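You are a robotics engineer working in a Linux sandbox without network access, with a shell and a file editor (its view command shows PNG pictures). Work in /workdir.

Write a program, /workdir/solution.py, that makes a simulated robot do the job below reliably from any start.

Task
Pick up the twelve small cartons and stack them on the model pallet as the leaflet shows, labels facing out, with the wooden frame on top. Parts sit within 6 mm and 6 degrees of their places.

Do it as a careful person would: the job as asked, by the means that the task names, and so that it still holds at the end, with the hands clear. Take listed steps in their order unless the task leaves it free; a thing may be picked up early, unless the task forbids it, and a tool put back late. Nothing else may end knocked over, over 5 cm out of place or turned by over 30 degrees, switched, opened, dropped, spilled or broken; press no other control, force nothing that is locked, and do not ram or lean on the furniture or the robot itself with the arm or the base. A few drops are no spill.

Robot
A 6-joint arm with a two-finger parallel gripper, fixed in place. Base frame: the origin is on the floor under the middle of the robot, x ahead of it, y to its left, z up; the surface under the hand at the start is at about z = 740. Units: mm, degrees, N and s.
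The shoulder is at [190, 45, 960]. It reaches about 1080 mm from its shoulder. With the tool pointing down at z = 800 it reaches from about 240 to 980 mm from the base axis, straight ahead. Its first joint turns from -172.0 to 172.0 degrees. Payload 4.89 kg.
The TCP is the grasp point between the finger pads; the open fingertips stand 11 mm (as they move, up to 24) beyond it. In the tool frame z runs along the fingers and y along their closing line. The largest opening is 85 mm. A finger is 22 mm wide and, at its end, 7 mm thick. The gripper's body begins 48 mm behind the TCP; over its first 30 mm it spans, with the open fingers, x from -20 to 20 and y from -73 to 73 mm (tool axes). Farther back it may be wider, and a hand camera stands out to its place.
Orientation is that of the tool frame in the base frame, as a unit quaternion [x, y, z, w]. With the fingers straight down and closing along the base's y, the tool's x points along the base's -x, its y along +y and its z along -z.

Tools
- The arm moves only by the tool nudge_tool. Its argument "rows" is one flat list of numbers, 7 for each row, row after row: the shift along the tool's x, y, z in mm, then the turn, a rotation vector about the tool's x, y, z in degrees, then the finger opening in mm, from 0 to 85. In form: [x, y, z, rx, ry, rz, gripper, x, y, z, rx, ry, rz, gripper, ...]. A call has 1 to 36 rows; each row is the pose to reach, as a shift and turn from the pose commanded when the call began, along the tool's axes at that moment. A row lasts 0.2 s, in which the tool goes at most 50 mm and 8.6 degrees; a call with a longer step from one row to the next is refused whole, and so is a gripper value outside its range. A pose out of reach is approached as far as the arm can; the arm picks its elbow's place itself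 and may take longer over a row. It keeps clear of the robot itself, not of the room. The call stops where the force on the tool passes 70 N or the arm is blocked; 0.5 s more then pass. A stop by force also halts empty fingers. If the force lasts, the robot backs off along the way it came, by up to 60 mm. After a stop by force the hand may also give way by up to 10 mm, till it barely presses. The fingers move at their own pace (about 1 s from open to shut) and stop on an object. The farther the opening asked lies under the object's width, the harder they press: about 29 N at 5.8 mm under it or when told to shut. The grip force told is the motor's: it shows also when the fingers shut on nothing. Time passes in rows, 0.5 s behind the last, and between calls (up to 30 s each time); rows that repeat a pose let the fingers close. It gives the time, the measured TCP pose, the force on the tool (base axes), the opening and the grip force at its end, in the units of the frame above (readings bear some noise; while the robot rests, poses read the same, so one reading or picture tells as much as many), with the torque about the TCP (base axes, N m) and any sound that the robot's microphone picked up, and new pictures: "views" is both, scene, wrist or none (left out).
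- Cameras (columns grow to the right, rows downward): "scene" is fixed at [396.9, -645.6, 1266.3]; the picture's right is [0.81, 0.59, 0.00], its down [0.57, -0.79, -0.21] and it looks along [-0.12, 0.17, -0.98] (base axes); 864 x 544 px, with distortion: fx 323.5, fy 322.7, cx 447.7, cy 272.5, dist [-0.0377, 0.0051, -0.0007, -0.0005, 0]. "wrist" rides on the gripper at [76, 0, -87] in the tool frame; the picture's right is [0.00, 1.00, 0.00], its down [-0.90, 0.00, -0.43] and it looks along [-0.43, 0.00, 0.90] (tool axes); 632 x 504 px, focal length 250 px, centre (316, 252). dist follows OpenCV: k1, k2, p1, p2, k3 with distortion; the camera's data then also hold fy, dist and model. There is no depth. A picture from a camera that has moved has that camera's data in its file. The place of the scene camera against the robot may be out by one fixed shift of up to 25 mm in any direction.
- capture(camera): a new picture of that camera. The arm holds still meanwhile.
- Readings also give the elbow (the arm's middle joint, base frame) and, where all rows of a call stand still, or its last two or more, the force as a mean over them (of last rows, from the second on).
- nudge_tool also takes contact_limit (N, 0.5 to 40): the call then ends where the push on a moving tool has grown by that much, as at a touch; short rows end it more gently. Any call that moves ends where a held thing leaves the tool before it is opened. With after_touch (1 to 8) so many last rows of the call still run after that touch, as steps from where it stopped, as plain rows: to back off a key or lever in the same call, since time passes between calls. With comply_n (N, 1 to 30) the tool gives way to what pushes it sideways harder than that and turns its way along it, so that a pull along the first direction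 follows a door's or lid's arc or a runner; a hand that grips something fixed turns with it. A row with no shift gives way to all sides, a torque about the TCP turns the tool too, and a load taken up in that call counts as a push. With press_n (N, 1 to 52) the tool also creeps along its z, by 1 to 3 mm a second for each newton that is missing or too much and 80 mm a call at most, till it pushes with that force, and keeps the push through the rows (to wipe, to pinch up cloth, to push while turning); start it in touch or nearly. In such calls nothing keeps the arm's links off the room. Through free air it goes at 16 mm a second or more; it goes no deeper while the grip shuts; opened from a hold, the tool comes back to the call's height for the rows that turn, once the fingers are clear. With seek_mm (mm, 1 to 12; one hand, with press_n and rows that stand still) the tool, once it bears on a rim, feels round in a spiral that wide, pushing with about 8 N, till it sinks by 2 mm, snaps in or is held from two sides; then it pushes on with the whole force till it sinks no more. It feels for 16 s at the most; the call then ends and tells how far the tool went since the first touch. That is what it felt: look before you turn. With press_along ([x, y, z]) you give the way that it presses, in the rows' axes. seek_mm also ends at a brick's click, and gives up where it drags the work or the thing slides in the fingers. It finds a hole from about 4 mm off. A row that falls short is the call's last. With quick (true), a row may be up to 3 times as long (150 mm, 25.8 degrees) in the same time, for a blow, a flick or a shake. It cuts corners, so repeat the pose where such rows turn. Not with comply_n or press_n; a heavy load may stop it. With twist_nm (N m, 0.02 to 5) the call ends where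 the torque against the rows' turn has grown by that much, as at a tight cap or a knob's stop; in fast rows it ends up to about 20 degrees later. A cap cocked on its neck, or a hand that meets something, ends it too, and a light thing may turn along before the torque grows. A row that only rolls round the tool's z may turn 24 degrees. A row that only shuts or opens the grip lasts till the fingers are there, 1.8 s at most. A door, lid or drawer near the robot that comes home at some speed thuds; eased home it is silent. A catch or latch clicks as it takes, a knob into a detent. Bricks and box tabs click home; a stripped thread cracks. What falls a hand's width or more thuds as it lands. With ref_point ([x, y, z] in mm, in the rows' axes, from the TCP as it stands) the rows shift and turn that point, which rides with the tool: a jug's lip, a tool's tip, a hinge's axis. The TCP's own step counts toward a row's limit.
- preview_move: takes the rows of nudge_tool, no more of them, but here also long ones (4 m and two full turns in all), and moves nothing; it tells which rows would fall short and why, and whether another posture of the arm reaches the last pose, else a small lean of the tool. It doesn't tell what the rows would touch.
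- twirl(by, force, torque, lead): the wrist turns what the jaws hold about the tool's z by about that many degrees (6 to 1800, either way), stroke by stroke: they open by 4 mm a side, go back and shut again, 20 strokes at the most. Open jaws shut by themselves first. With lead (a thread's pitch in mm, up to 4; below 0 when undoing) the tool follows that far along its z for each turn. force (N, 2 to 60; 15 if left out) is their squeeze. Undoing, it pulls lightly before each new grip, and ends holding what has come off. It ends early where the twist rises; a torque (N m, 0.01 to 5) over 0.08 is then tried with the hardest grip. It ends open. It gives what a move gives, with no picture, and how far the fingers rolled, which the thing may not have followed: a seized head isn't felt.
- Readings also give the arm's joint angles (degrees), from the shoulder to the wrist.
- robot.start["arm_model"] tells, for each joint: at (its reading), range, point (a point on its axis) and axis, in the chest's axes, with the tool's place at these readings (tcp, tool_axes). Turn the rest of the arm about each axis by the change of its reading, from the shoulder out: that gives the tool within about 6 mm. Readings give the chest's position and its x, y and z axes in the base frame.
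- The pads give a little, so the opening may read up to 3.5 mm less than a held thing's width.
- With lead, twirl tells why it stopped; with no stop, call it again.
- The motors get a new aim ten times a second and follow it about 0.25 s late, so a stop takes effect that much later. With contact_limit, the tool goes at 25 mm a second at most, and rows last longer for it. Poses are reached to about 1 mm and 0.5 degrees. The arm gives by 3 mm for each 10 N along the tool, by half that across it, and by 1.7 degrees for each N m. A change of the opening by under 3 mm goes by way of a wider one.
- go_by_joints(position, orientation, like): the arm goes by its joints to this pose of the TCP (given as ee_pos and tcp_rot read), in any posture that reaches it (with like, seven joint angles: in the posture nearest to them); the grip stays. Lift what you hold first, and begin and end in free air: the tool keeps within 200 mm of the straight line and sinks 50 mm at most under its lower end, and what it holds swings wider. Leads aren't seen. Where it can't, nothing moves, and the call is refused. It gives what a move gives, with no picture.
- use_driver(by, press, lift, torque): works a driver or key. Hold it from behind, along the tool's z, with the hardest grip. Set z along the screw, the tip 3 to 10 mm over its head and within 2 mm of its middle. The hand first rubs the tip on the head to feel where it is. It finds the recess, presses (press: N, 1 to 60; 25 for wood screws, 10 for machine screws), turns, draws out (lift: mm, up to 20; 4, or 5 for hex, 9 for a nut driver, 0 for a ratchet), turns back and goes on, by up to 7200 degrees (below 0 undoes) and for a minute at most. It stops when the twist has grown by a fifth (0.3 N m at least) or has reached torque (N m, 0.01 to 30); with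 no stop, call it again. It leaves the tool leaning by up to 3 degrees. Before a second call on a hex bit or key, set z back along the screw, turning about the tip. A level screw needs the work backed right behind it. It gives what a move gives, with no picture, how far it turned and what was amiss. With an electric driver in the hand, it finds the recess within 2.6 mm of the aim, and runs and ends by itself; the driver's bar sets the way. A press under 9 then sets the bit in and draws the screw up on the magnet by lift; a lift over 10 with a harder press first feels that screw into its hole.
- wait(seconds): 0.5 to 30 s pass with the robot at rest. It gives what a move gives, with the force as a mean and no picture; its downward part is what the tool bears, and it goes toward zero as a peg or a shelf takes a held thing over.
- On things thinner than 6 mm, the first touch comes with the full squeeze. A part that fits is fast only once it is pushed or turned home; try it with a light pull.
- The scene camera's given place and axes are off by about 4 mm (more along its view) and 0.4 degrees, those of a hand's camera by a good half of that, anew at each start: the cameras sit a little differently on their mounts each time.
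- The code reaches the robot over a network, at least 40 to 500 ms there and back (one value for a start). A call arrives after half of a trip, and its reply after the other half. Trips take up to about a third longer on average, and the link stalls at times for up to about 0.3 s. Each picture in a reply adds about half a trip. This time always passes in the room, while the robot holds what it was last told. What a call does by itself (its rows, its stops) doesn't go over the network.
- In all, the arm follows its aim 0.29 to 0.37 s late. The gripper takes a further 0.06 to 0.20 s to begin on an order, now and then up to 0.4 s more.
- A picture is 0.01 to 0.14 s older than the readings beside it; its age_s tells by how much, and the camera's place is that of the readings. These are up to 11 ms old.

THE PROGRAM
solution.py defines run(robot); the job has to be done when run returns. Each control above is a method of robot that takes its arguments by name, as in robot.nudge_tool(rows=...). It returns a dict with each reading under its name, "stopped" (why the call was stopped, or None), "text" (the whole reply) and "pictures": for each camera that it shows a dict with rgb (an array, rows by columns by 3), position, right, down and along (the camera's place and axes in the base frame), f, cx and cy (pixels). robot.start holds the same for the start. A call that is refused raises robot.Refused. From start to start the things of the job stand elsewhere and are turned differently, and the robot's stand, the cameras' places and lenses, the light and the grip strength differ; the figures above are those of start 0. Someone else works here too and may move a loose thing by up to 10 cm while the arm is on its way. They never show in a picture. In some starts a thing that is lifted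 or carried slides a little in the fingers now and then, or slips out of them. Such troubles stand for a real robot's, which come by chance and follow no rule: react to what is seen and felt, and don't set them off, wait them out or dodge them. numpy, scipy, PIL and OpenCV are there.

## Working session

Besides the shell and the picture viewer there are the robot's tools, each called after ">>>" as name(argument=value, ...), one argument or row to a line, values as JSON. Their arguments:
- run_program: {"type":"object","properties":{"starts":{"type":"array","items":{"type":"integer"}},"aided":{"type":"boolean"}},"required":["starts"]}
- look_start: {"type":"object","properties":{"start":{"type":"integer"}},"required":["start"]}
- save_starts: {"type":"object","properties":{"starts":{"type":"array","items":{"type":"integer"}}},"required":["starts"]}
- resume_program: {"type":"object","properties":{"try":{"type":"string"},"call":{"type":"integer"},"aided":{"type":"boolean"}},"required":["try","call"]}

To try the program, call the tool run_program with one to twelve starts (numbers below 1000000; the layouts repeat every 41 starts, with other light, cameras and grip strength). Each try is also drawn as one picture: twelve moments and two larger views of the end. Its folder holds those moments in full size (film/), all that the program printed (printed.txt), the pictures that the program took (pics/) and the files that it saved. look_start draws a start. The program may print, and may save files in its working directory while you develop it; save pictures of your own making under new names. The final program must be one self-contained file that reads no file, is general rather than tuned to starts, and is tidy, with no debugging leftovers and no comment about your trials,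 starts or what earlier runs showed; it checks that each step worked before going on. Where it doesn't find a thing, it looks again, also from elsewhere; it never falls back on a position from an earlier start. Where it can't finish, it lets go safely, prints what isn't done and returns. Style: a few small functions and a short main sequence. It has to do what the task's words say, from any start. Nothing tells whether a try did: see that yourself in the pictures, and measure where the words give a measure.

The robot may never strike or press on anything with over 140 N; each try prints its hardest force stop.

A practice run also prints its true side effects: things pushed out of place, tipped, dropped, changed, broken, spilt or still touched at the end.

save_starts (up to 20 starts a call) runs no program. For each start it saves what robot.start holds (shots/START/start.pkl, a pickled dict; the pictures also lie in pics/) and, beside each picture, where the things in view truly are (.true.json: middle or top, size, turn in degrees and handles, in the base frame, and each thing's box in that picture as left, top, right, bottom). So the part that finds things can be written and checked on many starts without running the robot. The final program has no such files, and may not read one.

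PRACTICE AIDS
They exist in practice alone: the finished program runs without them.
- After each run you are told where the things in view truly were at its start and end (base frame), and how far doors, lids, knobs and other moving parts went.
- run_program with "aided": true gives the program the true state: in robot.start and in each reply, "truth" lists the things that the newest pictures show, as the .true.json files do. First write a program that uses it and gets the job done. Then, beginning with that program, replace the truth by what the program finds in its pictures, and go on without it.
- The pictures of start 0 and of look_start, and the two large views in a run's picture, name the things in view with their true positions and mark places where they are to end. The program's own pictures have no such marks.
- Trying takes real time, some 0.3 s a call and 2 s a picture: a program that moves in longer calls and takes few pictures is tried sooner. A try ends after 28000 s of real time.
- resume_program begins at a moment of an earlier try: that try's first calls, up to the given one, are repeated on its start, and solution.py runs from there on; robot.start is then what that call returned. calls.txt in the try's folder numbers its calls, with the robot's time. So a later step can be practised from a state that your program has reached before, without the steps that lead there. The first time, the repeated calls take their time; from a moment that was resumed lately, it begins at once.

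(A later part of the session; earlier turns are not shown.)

View /workdir/dev/m_scene_0.jpg

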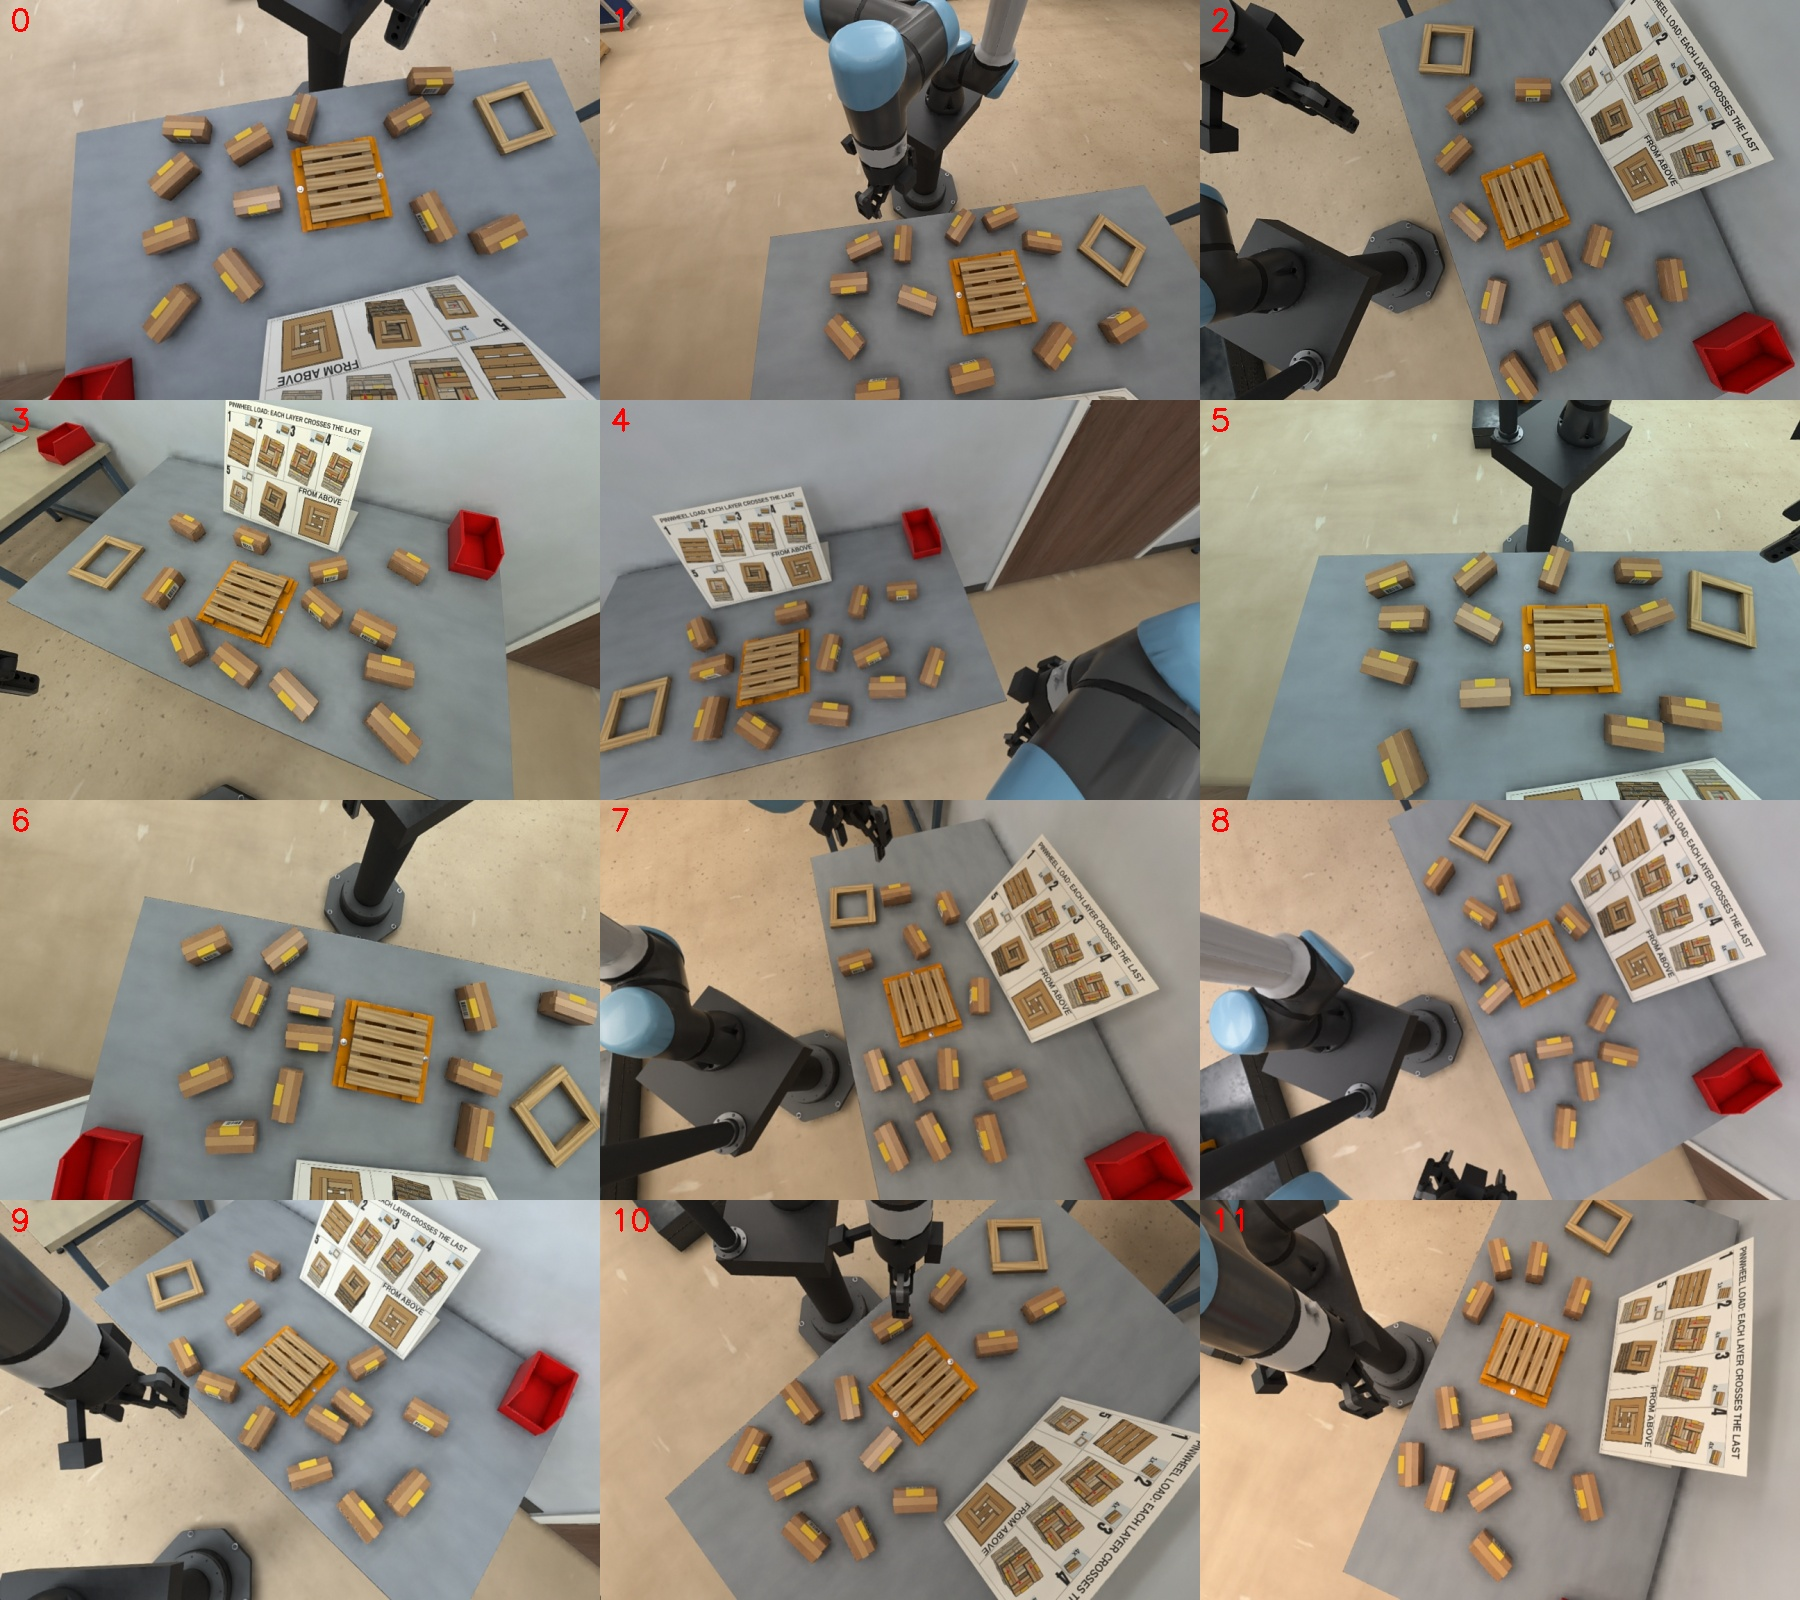

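View /workdir/dev/m_scene_12.jpg

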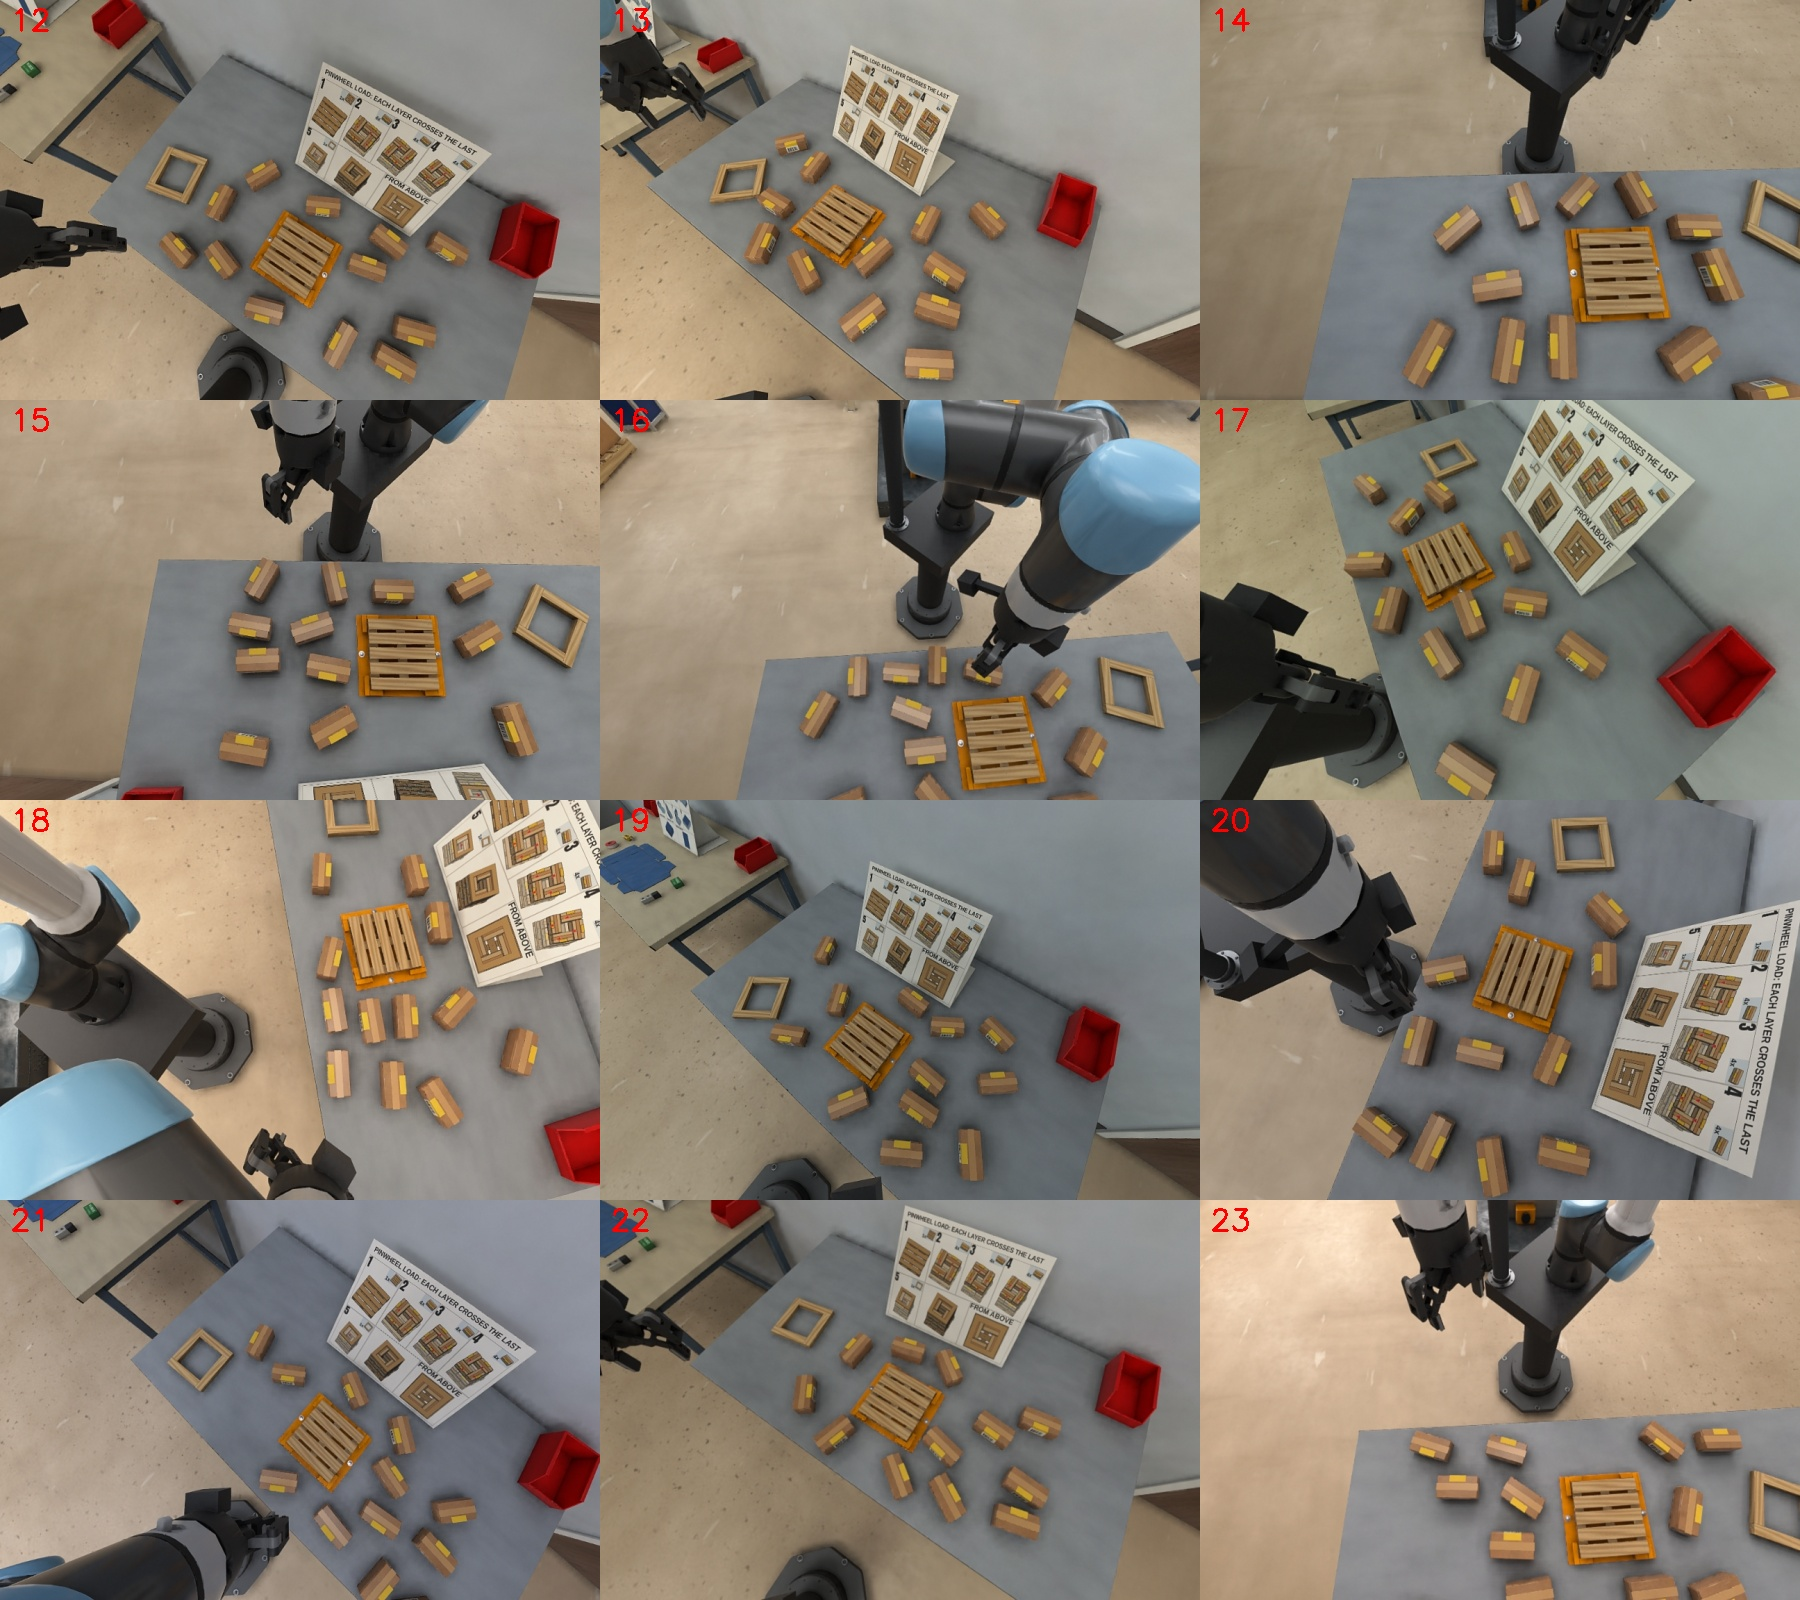

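View /workdir/dev/m_scene_24.jpg

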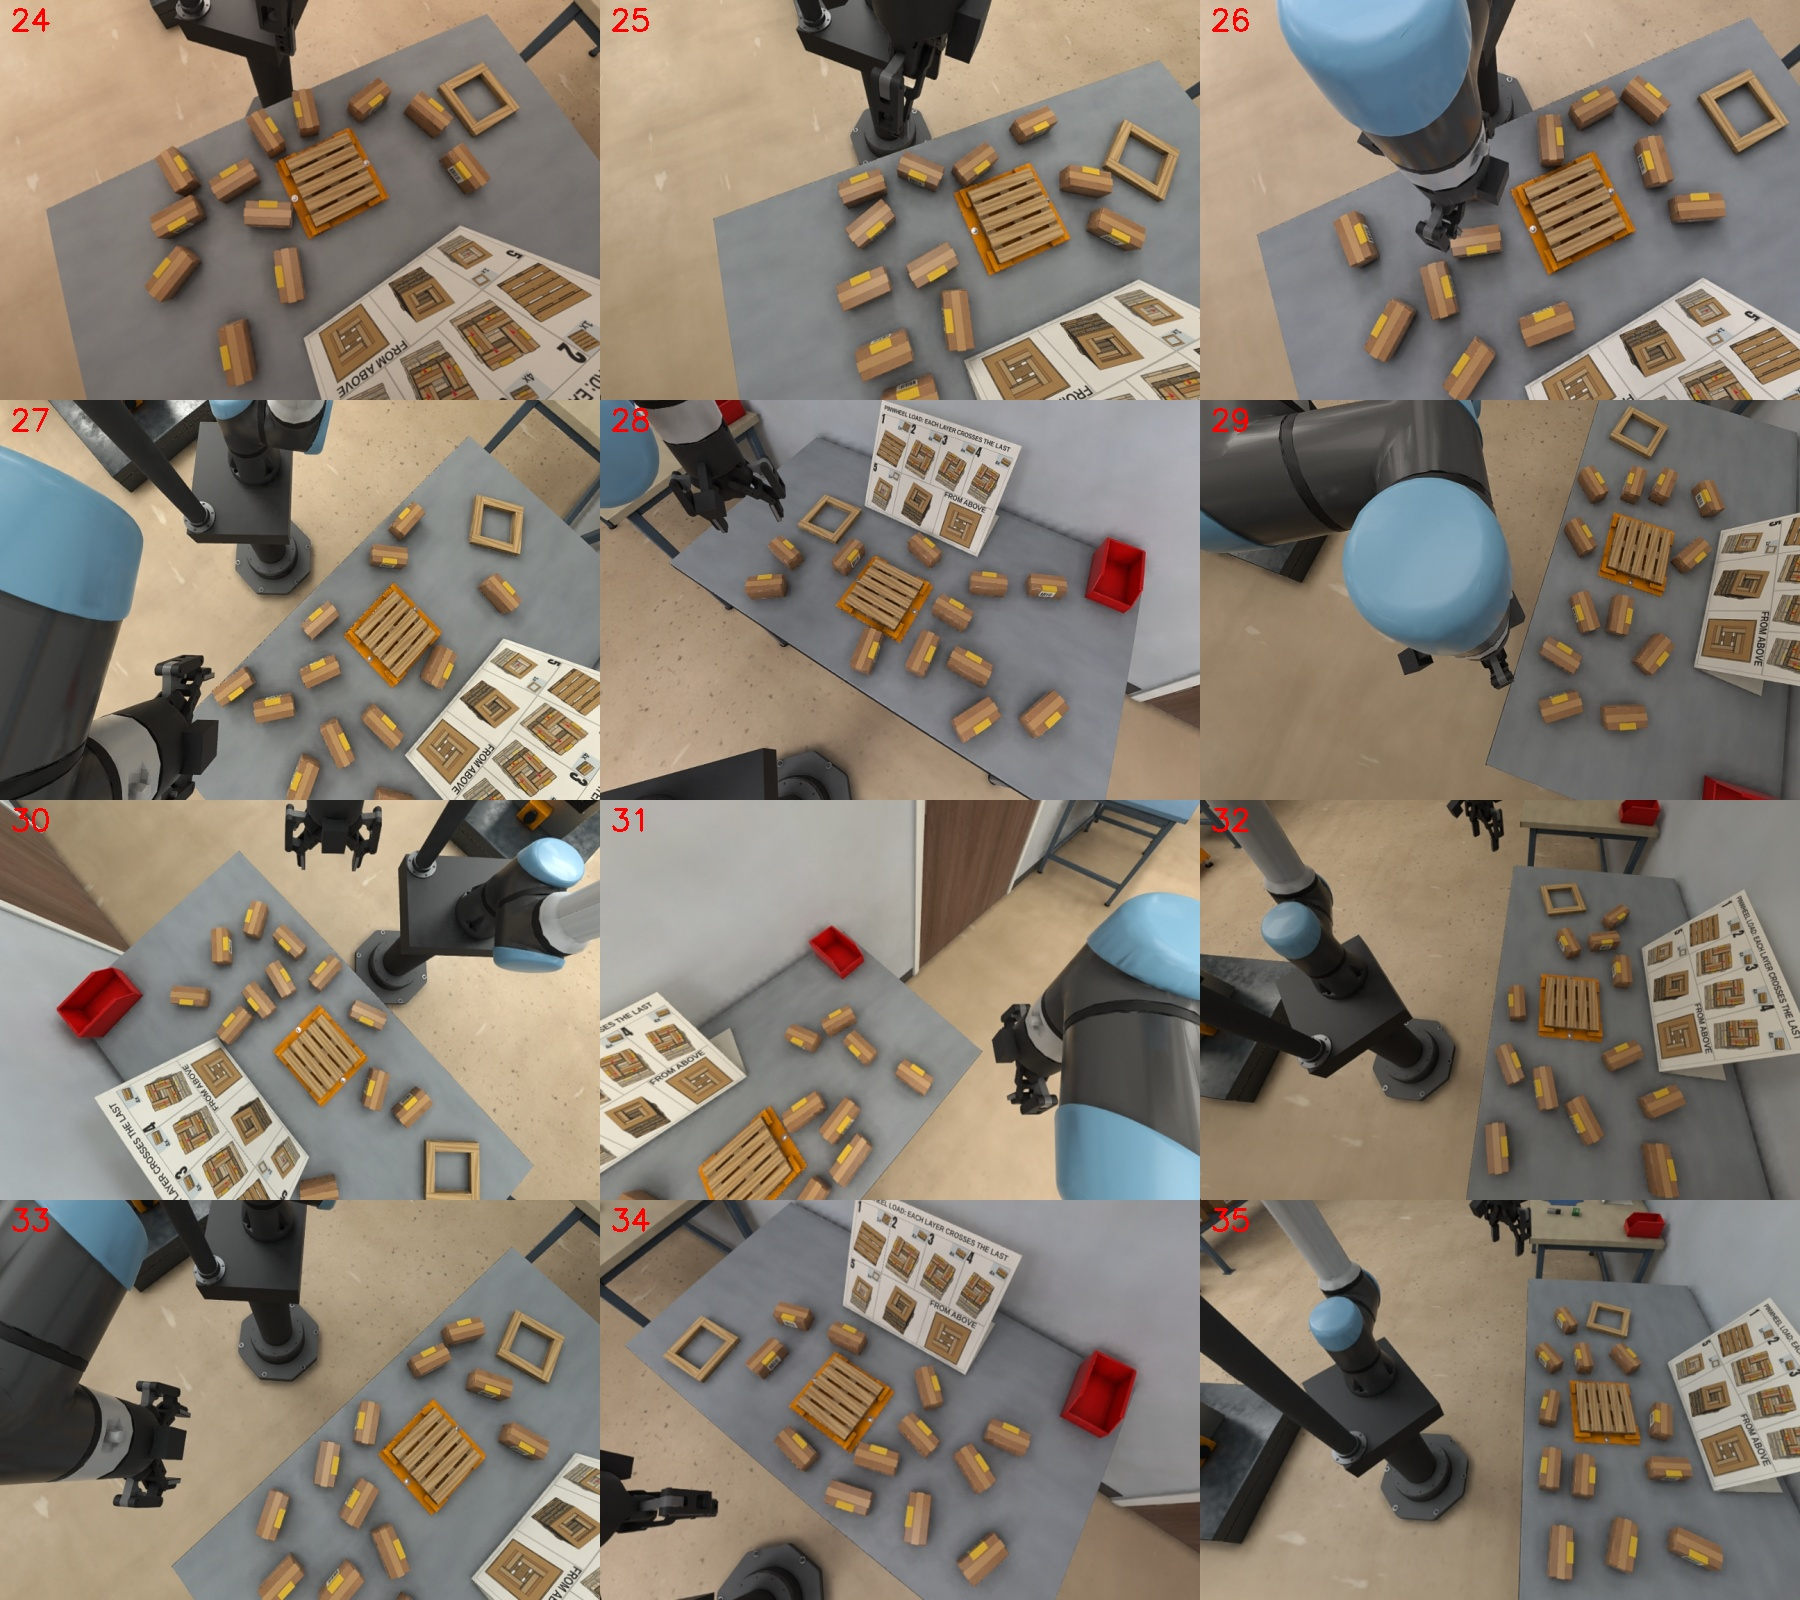

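```bash
cd /workdir; python3 - <<'E'
import json
for c in ['scene','wrist']:
  for s in range(40):
    for x in json.load(open(f'/workdir/shots/{s}/pics/000_{c}.true.json'))['things']:
        if x['name'] not in('small carton','top frame','model pallet'): print(s,c,x)
E
```

```text
37 scene {'name': 'leaflet', 'centre': [743.0, -694.0, 873.0], 'size': [420.0, 193.0, 265.0], 'yaw': -125.0, 'tilt': 0, 'foot_top_z': [740.0, 1005.0], 'box': [416, -19, 718, 213]}
37 wrist {'name': 'leaflet', 'centre': [743.0, -694.0, 873.0], 'size': [420.0, 193.0, 265.0], 'yaw': -125.0, 'tilt': 0, 'foot_top_z': [740.0, 1005.0], 'box': [0, 261, 296, 504]}
```

```bash
cd /workdir; cat > solution.py <<'E'
import numpy as np, pickle
from scipy.spatial.transform import Rotation as Rot

def down(yaw, pitch=0):
    # tool x (camera side) points along yaw
    c,s=np.cos(np.radians(yaw)),np.sin(np.radians(yaw))
    R=np.array([[c,s,0],[s,-c,0],[0,0,-1.]])
    return R@Rot.from_euler('y',pitch,degrees=True).as_matrix()

def run(robot):
    st=[robot.start]; log=[]
    def go(p,R,views=None,g=85):
        r=st[0]; p0=np.array(r['ee_pos']); R0=Rot.from_quat(r['tcp_rot']).as_matrix()
        d=R0.T@(np.array(p,float)-p0); rv=Rot.from_matrix(R0.T@R).as_rotvec(degrees=True)
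        n=int(max(np.linalg.norm(d)/40,np.linalg.norm(rv)/8))+1
        rows=[]
        for i in list(range(1,n+1))+[n,n]: rows+=list(d*i/n)+list(rv*i/n)+[g]
        kw={'views':views} if views else {}
        st[0]=r=robot.nudge_tool(rows=[float(x) for x in rows],**kw)
        print(p,r['text']); log.append(r)
    T=robot.start['truth']; print(T)
    L=[t for t in T if t['name']=='leaflet'][0]
    c=np.array(L['centre']); a=np.radians(L['yaw']); u=np.array([np.cos(a),np.sin(a),0]); n=np.array([u[1],-u[0],0])
    yaw=np.degrees(np.arctan2(n[1],n[0]))
    print(u,n,yaw)
    for du,dn,z,pi in [(0,200,960,-25),(-130,110,990,-25),(-50,110,990,-25),(50,110,990,-25),(130,110,990,-25),(130,160,900,-25),(0,160,900,-25),(-130,160,900,-25)]:
        p=c+u*du+n*dn; p[2]=z
        go(p,down(yaw,pi),'both')
    P=[t for t in T if t['name']=='model pallet'][0]['centre']
    go([P[0],P[1],950],down(135),'both')
    go([P[0],P[1],850],down(135),'both')
    F=[t for t in T if t['name']=='top frame'][0]['centre']
    go([F[0],F[1],850],down(160),'both')
    pickle.dump(log,open('log.pkl','wb'))
E
```

```text
(no output)
```

>>> run_program(
  starts=[37],
  aided=true,
)

```text
start 37: the program ran to its end; ended at 23 s after 11 calls; force stops 0; side effects: none; picture: runs/004_start37/film.png
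truly, at the start (base frame, mm): small carton middle [264.0, -496.0, 761.0], turned 39.0 degrees; small carton middle [352.0, -531.0, 761.0], turned -132.0 degrees; small carton middle [402.0, -626.0, 761.0], turned 47.0 degrees; small carton middle [491.0, -687.0, 761.0], turned -149.0 degrees; small carton middle [147.0, -603.0, 761.0], turned -20.0 degrees; small carton middle [248.0, -694.0, 761.0], turned -64.0 degrees; small carton middle [435.0, -856.0, 761.0], turned 178.0 degrees; small carton middle [279.0, -839.0, 761.0], turned 39.0 degrees; small carton middle [618.0, -218.0, 761.0], turned -92.0 degrees; small carton middle [898.0, -453.0, 761.0], turned -44.0 degrees; small carton middle [487.0, -274.0, 761.0], turned 115.0 degrees; small carton middle [727.0, -341.0, 761.0], turned 6.0 degrees; top frame middle [855.0, -162.0, 748.0], turned 5.0 degrees; model pallet middle [534.0, -463.0, 755.0], turned -135.0 degrees; leaflet middle [743.0, -694.0, 873.0], turned -125.0 degrees
truly, at the end (base frame, mm): small carton middle [264.0, -496.0, 761.0], turned 39.0 degrees; small carton middle [352.0, -531.0, 761.0], turned -132.0 degrees; small carton middle [402.0, -626.0, 761.0], turned 47.0 degrees; small carton middle [491.0, -687.0, 761.0], turned -149.0 degrees; small carton middle [147.0, -603.0, 761.0], turned -20.0 degrees; small carton middle [248.0, -694.0, 761.0], turned -64.0 degrees; small carton middle [435.0, -856.0, 761.0], turned 178.0 degrees; small carton middle [279.0, -839.0, 761.0], turned 39.0 degrees; small carton middle [618.0, -218.0, 761.0], turned -92.0 degrees; small carton middle [898.0, -453.0, 761.0], turned -44.0 degrees; small carton middle [487.0, -274.0, 761.0], turned 115.0 degrees; small carton middle [727.0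, -341.0, 761.0], turned 6.0 degrees; top frame middle [855.0, -162.0, 748.0], turned 5.0 degrees; model pallet middle [534.0, -463.0, 755.0], turned -135.0 degrees
osition: [0.0, -0.0, 959.9]
chest axes: [[1.0, 0.0, 0.0], [0.0, 1.0, 0.0], [0.0, 0.0, 1.0]]
[ 611.93567291 -602.22777018  900.        ] time_s: 13.4
ee_pos: [611.1, -604.3, 899.8]
tcp_rot: [0.294, 0.931, -0.066, 0.207]
force: [0.4, -0.6, -0.3]
mean force: [0.41, 0.43, 0.1]
ft_torque: [0.02, 0.01, 0.02]
opening: 85.3
grasp_force: 0.1
joint angles: [-60.2, 40.8, 0.0, 80.2, 144.0, 79.7, -23.0]
elbow: [203.7, -236.7, 1280.8]
joints allow a turn about the tool's z of: [190.0, -150.0]
chest position: [0.0, -0.0, 959.9]
chest axes: [[1.0, 0.0001, 0.0], [-0.0001, 1.0, 0.0], [0.0, 0.0, 1.0]]
[ 686.50060964 -495.73800443  900.        ] time_s: 15.5
ee_pos: [687.0, -494.0, 899.5]
tcp_rot: [0.29, 0.932, -0.064, 0.207]
force: [0.5, -0.2, 0.4]
mean force: [-0.07, 0.2, -0.15]
ft_torque: [-0.03, 0.01, -0.01]
opening: 85.3
grasp_force: 0.0
joint angles: [-49.9, 38.4, 0.0, 84.8, 147.6, 83.6, -13.9]
elbow: [233.0, -199.0, 1291.0]
joints allow a turn about the tool's z of: [180.0, -160.0]
chest position: [0.0, -0.0, 959.9]
chest axes: [[1.0, 0.0001, 0.0], [-0.0001, 1.0, 0.0], [0.0, 0.0, 1.0]]
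[534.0, -463.0, 950] time_s: 17.7
ee_pos: [533.3, -462.6, 950.3]
tcp_rot: [0.383, 0.924, 0.002, 0.001]
force: [-0.4, -0.2, 0.1]
mean force: [-0.92, 0.22, -0.09]
ft_torque: [0.01, 0.0, 0.0]
opening: 85.3
grasp_force: 0.0
joint angles: [-56.1, 25.9, 0.0, 86.6, 112.4, 89.8, -11.1]
elbow: [169.6, -153.4, 1341.0]
joints allow a turn about the tool's z of: [180.0, -160.0]
chest position: [0.0, -0.0, 959.9]
chest axes: [[1.0, 0.0, 0.0], [0.0, 1.0, 0.0], [0.0, 0.0, 1.0]]
[534.0, -463.0, 850] time_s: 19.5
ee_pos: [532.9, -462.1, 848.4]
tcp_rot: [0.383, 0.924, -0.001, -0.001]
force: [0.1, 0.5, -0.2]
mean force: [0.19, -0.38, -0.27]
ft_torque: [-0.02, 0.0, 0.01]
opening: 85.3
grasp_force: 0.1
joint angles: [-56.0, 32.5, 0.0, 93.0, 125.7, 90.1, -11.0]
elbow: [193.7, -184.9, 1317.4]
joints allow a turn about the tool's z of: [180.0, -160.0]
chest position: [0.0, -0.0, 959.9]
chest axes: [[1.0, 0.0, 0.0], [0.0, 1.0, 0.0], [0.0, 0.0, 1.0]]
[855.0, -162.0, 850] time_s: 23.2
ee_pos: [853.7, -164.2, 851.3]
tcp_rot: [0.175, 0.984, 0.0, 0.0]
force: [0.3, 0.6, -1.0]
mean force: [0.47, 0.13, 0.15]
ft_torque: [-0.02, -0.05, 0.02]
opening: 85.3
grasp_force: 0.0
joint angles: [-21.2, 51.1, 0.0, 58.8, 109.9, 90.0, -1.1]
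elbow: [371.6, -110.3, 1228.6]
joints allow a turn about the tool's z of: [170.0, -170.0]
chest position: [0.0, -0.0, 959.9]
chest axes: [[1.0, 0.0001, 0.0], [-0.0001, 1.0, 0.0], [0.0, 0.0, 1.0]]
```

```bash
cd /workdir/runs/004_start37; ls . pics film; cat calls.txt; head -30 printed.txt | cut -c1-400
```

```text
.:
calls.txt
film
film.png
log.pkl
pics
printed.txt
solution.py

film:
00_0s.png
01_2s.png
02_5s.png
03_6s.png
04_8s.png
05_10s.png
06_13s.png
07_15s.png
08_18s.png
09_20s.png
10_23s.png
11_23s.png

pics:
000_scene.json
000_scene.png
000_wrist.json
000_wrist.png
001_scene.json
001_scene.png
001_wrist.json
001_wrist.png
002_scene.json
002_scene.png
002_wrist.json
002_wrist.png
003_scene.json
003_scene.png
003_wrist.json
003_wrist.png
004_scene.json
004_scene.png
004_wrist.json
004_wrist.png
005_scene.json
005_scene.png
005_wrist.json
005_wrist.png
006_scene.json
006_scene.png
006_wrist.json
006_wrist.png
007_scene.json
007_scene.png
007_wrist.json
007_wrist.png
008_scene.json
008_scene.png
008_wrist.json
008_wrist.png
009_scene.json
009_scene.png
009_wrist.json
009_wrist.png
010_scene.json
010_scene.png
010_wrist.json
010_wrist.png
011_scene.json
011_scene.png
011_wrist.json
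011_wrist.png
1 2.3 s nudge_tool
2 4.5 s nudge_tool
3 6.2 s nudge_tool
4 8.0 s nudge_tool
5 9.6 s nudge_tool
6 11.4 s nudge_tool
7 13.4 s nudge_tool
8 15.5 s nudge_tool
9 17.7 s nudge_tool
10 19.5 s nudge_tool
11 23.2 s nudge_tool
[{'name': 'small carton', 'centre': [264.0, -496.0, 761.0], 'size': [100.0, 50.0, 42.0], 'yaw': 39.0, 'tilt': 0, 'foot_top_z': [740.0, 782.0]}, {'name': 'small carton', 'centre': [352.0, -531.0, 761.0], 'size': [100.0, 50.0, 42.0], 'yaw': -132.0, 'tilt': 0, 'foot_top_z': [740.0, 782.0]}, {'name': 'small carton', 'centre': [402.0, -626.0, 761.0], 'size': [100.0, 50.0, 42.0], 'yaw': 47.0, 'tilt': 0,
[-0.57357644 -0.81915204  0.        ] [-0.81915204  0.57357644  0.        ] 145.0
[ 579.16959114 -579.28471273  960.        ] time_s: 2.3
ee_pos: [579.6, -579.2, 959.3]
tcp_rot: [0.293, 0.931, -0.064, 0.207]
force: [-0.4, -0.1, 0.1]
mean force: [0.88, -0.79, 0.46]
ft_torque: [0.03, -0.03, 0.03]
opening: 85.3
grasp_force: 0.1
joint angles: [-61.5, 32.0, 0.0, 85.5, 140.2, 79.0, -24.3]
elbow: [171.7, -196.4, 1319.6]
joints allow a turn about the tool's z of: [200.0, -150.0]
chest position: [0.0, -0.0, 959.9]
chest axes: [[1.0, 0.0, 0.0], [0.0, 1.0, 0.0], [0.0, 0.0, 1.0]]
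[ 727.45821185 -524.41682624  990.        ] time_s: 4.5
ee_pos: [727.4, -525.3, 989.6]
tcp_rot: [0.293, 0.931, -0.065, 0.206]
force: [-0.6, 0.3, -0.8]
mean force: [0.72, 0.09, 0.08]
ft_torque: [-0.01, 0.0, 0.04]
opening: 85.3
grasp_force: 0.0
joint angles: [-49.0, 39.6, 0.0, 68.2, 132.1, 84.2, -12.7]
elbow: [242.9, -201.3, 1287.6]
joints allow a turn about the tool's z of: [180.0, -160.0]
chest position: [0.0, -0.0, 959.9]
chest axes: [[1.0, 0.0, 0.0], [0.0, 1.0, 0.0], [0.0, 0.0, 1.0]]
[ 681.57209695 -589.94898979  990.        ] time_s: 6.2
ee_pos: [681.5, -589.8, 990.9]
```

View /workdir/runs/004_start37/film.png

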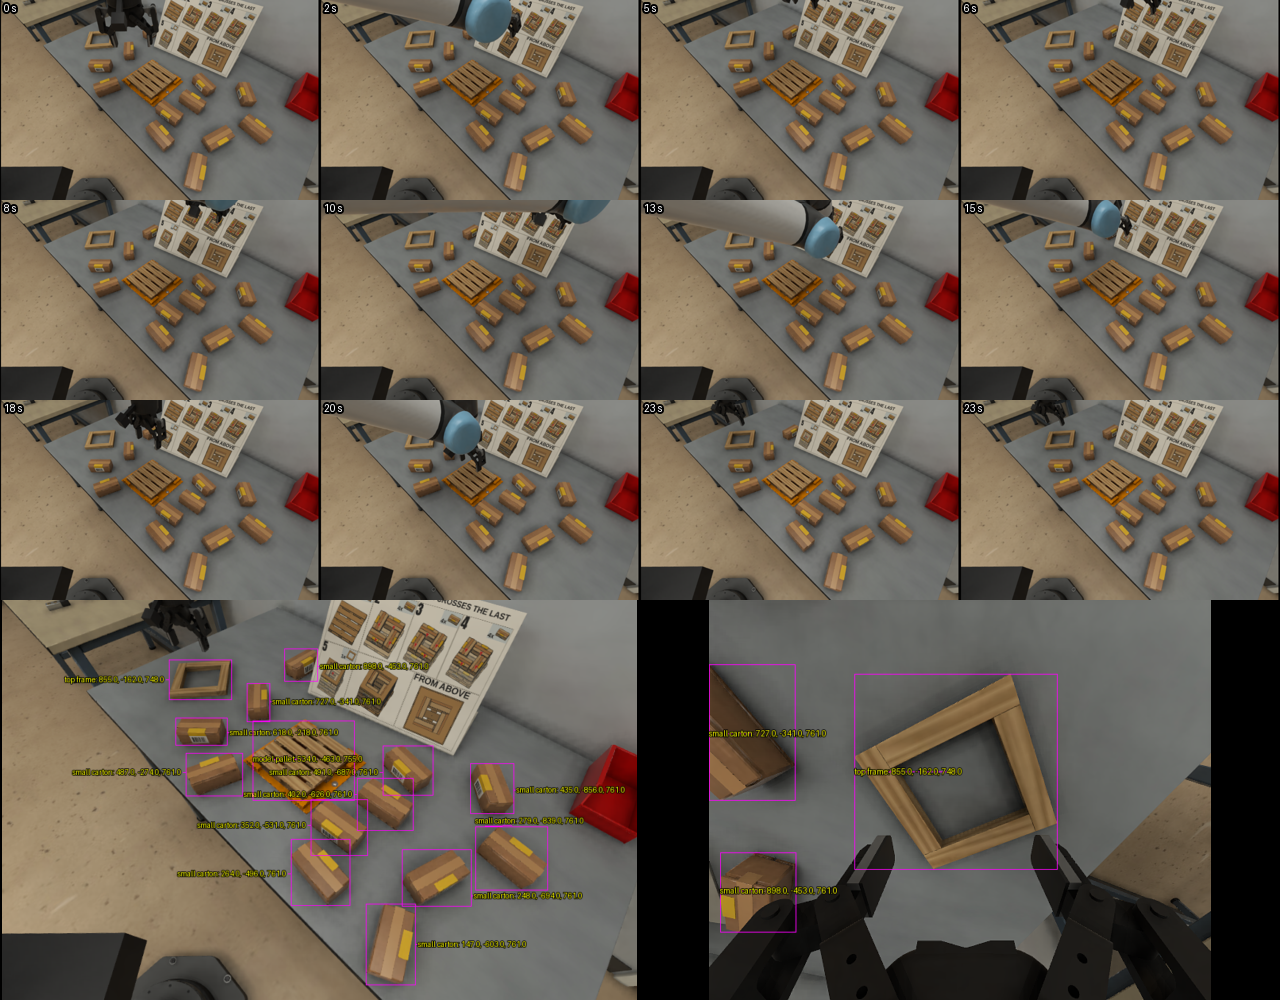

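```bash
cd /workdir; python3 - <<'E'
import cv2,numpy as np
ims=[cv2.imread(f'runs/004_start37/pics/{i:03d}_wrist.png') for i in [1,2,3,4,5,6,7,9,10]]
cv2.imwrite('dev/a.png',np.vstack([np.hstack(ims[i:i+3]) for i in range(0,9,3)]))
E
```

```text
(no output)
```

View /workdir/dev/a.png

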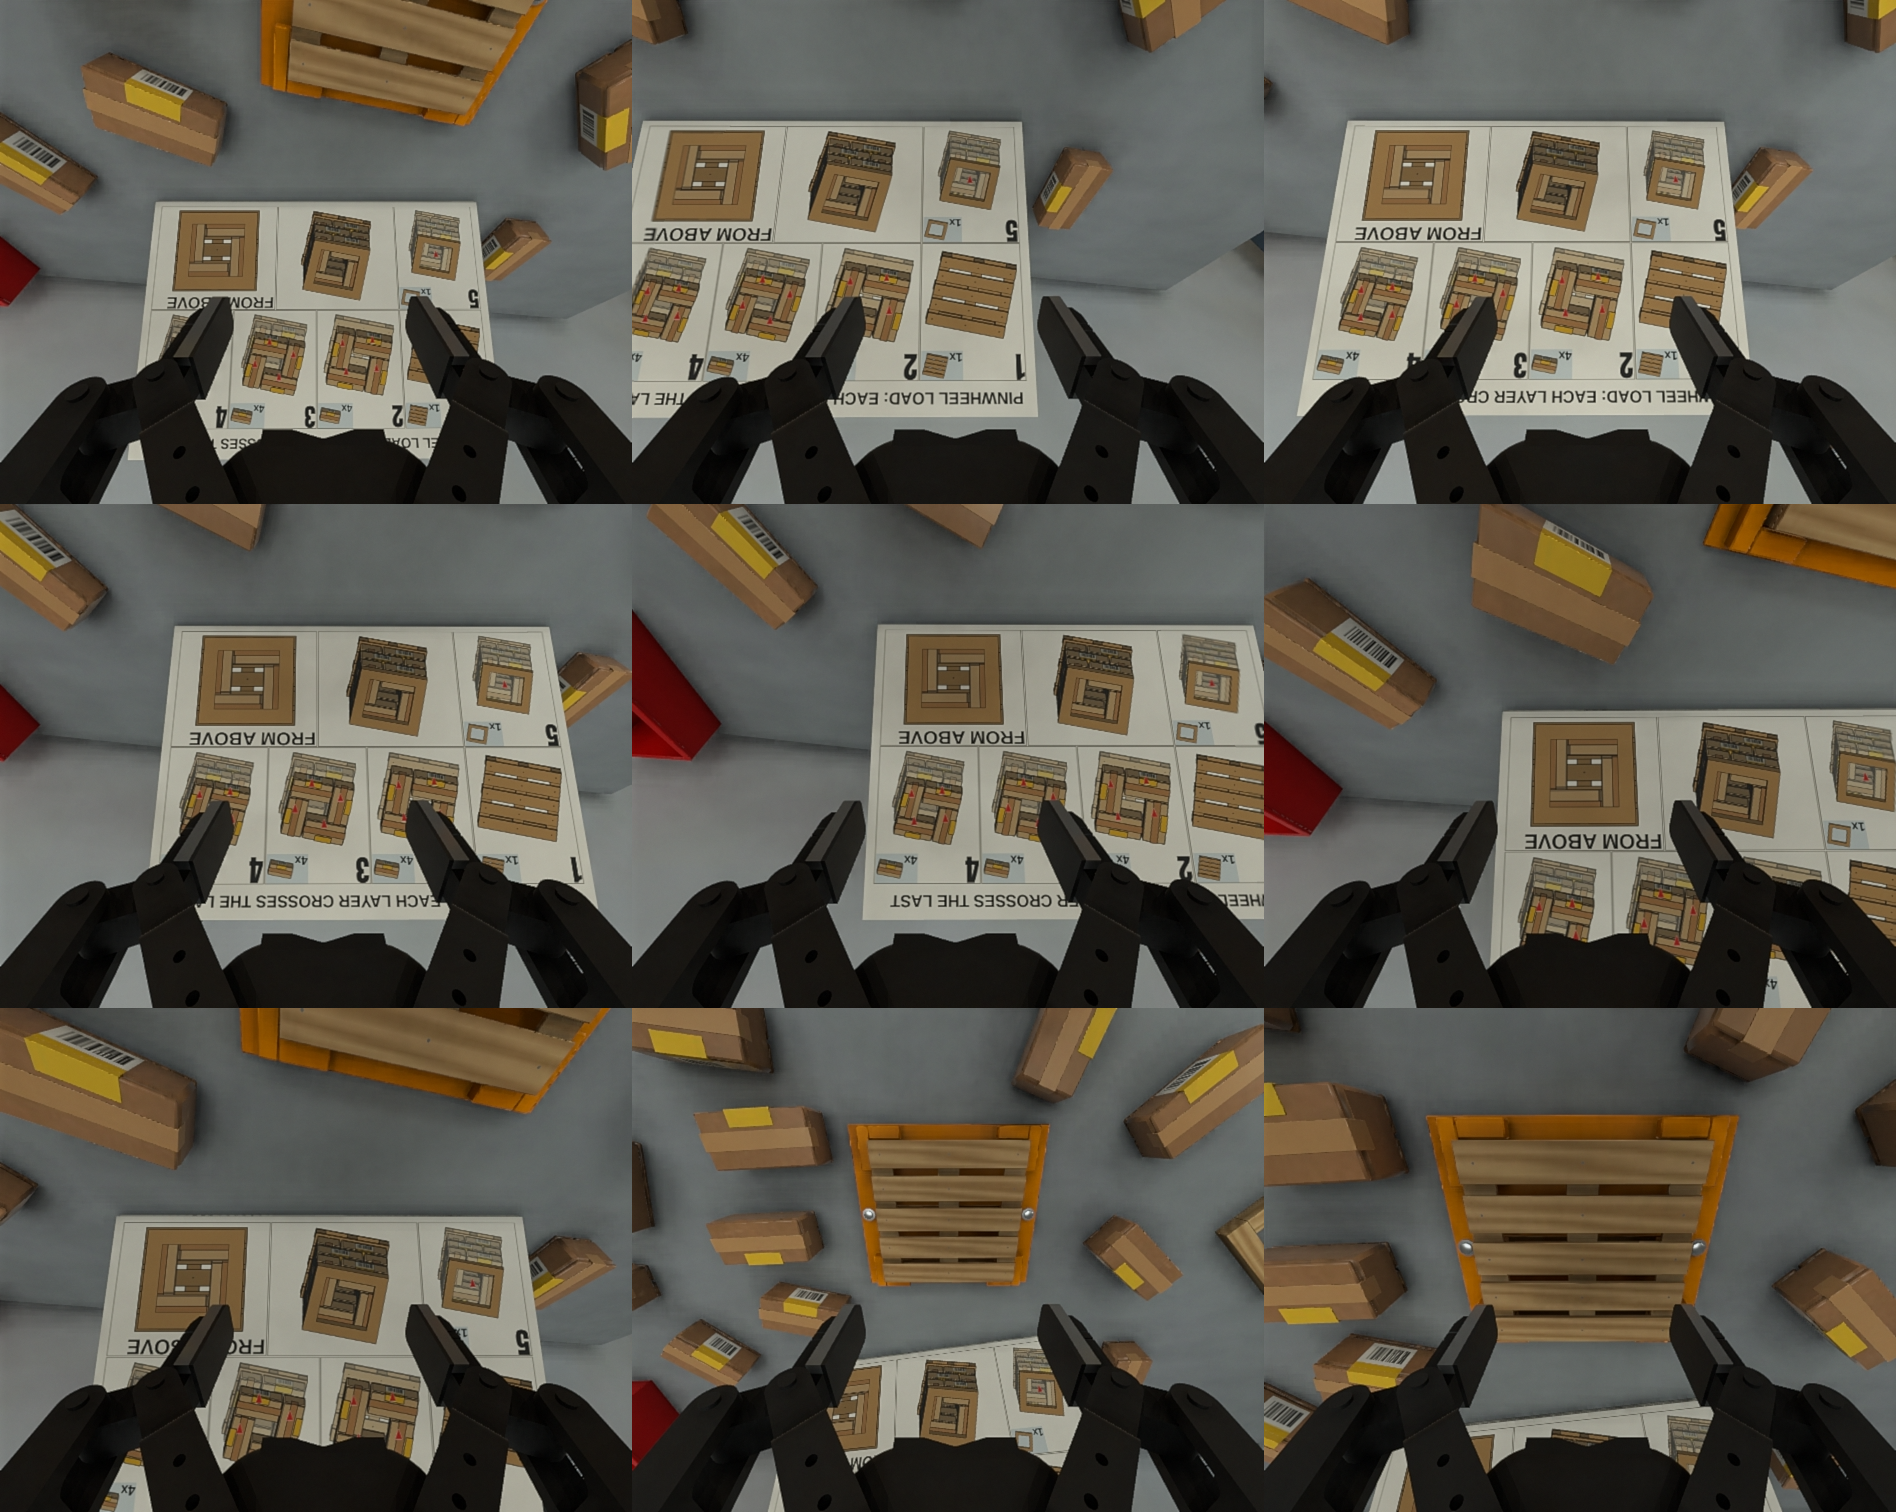

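```bash
cd /workdir; python3 - <<'E'
import cv2,numpy as np
def crop(i,x,y,r=62):
    im=cv2.imread(f'runs/004_start37/pics/{i:03d}_wrist.png')
    return cv2.resize(im[y-r:y+r,x-r:x+r][::-1,::-1],(600,600),interpolation=cv2.INTER_CUBIC)
a=[crop(3,320,292),crop(4,318,294),crop(5,298,294),crop(7,195,272,70),crop(7,348,277,70),crop(7,472,265)]
cv2.imwrite('dev/a.png',np.vstack([np.hstack(a[:3]),np.hstack(a[3:])]))
E
```

```text
(no output)
```

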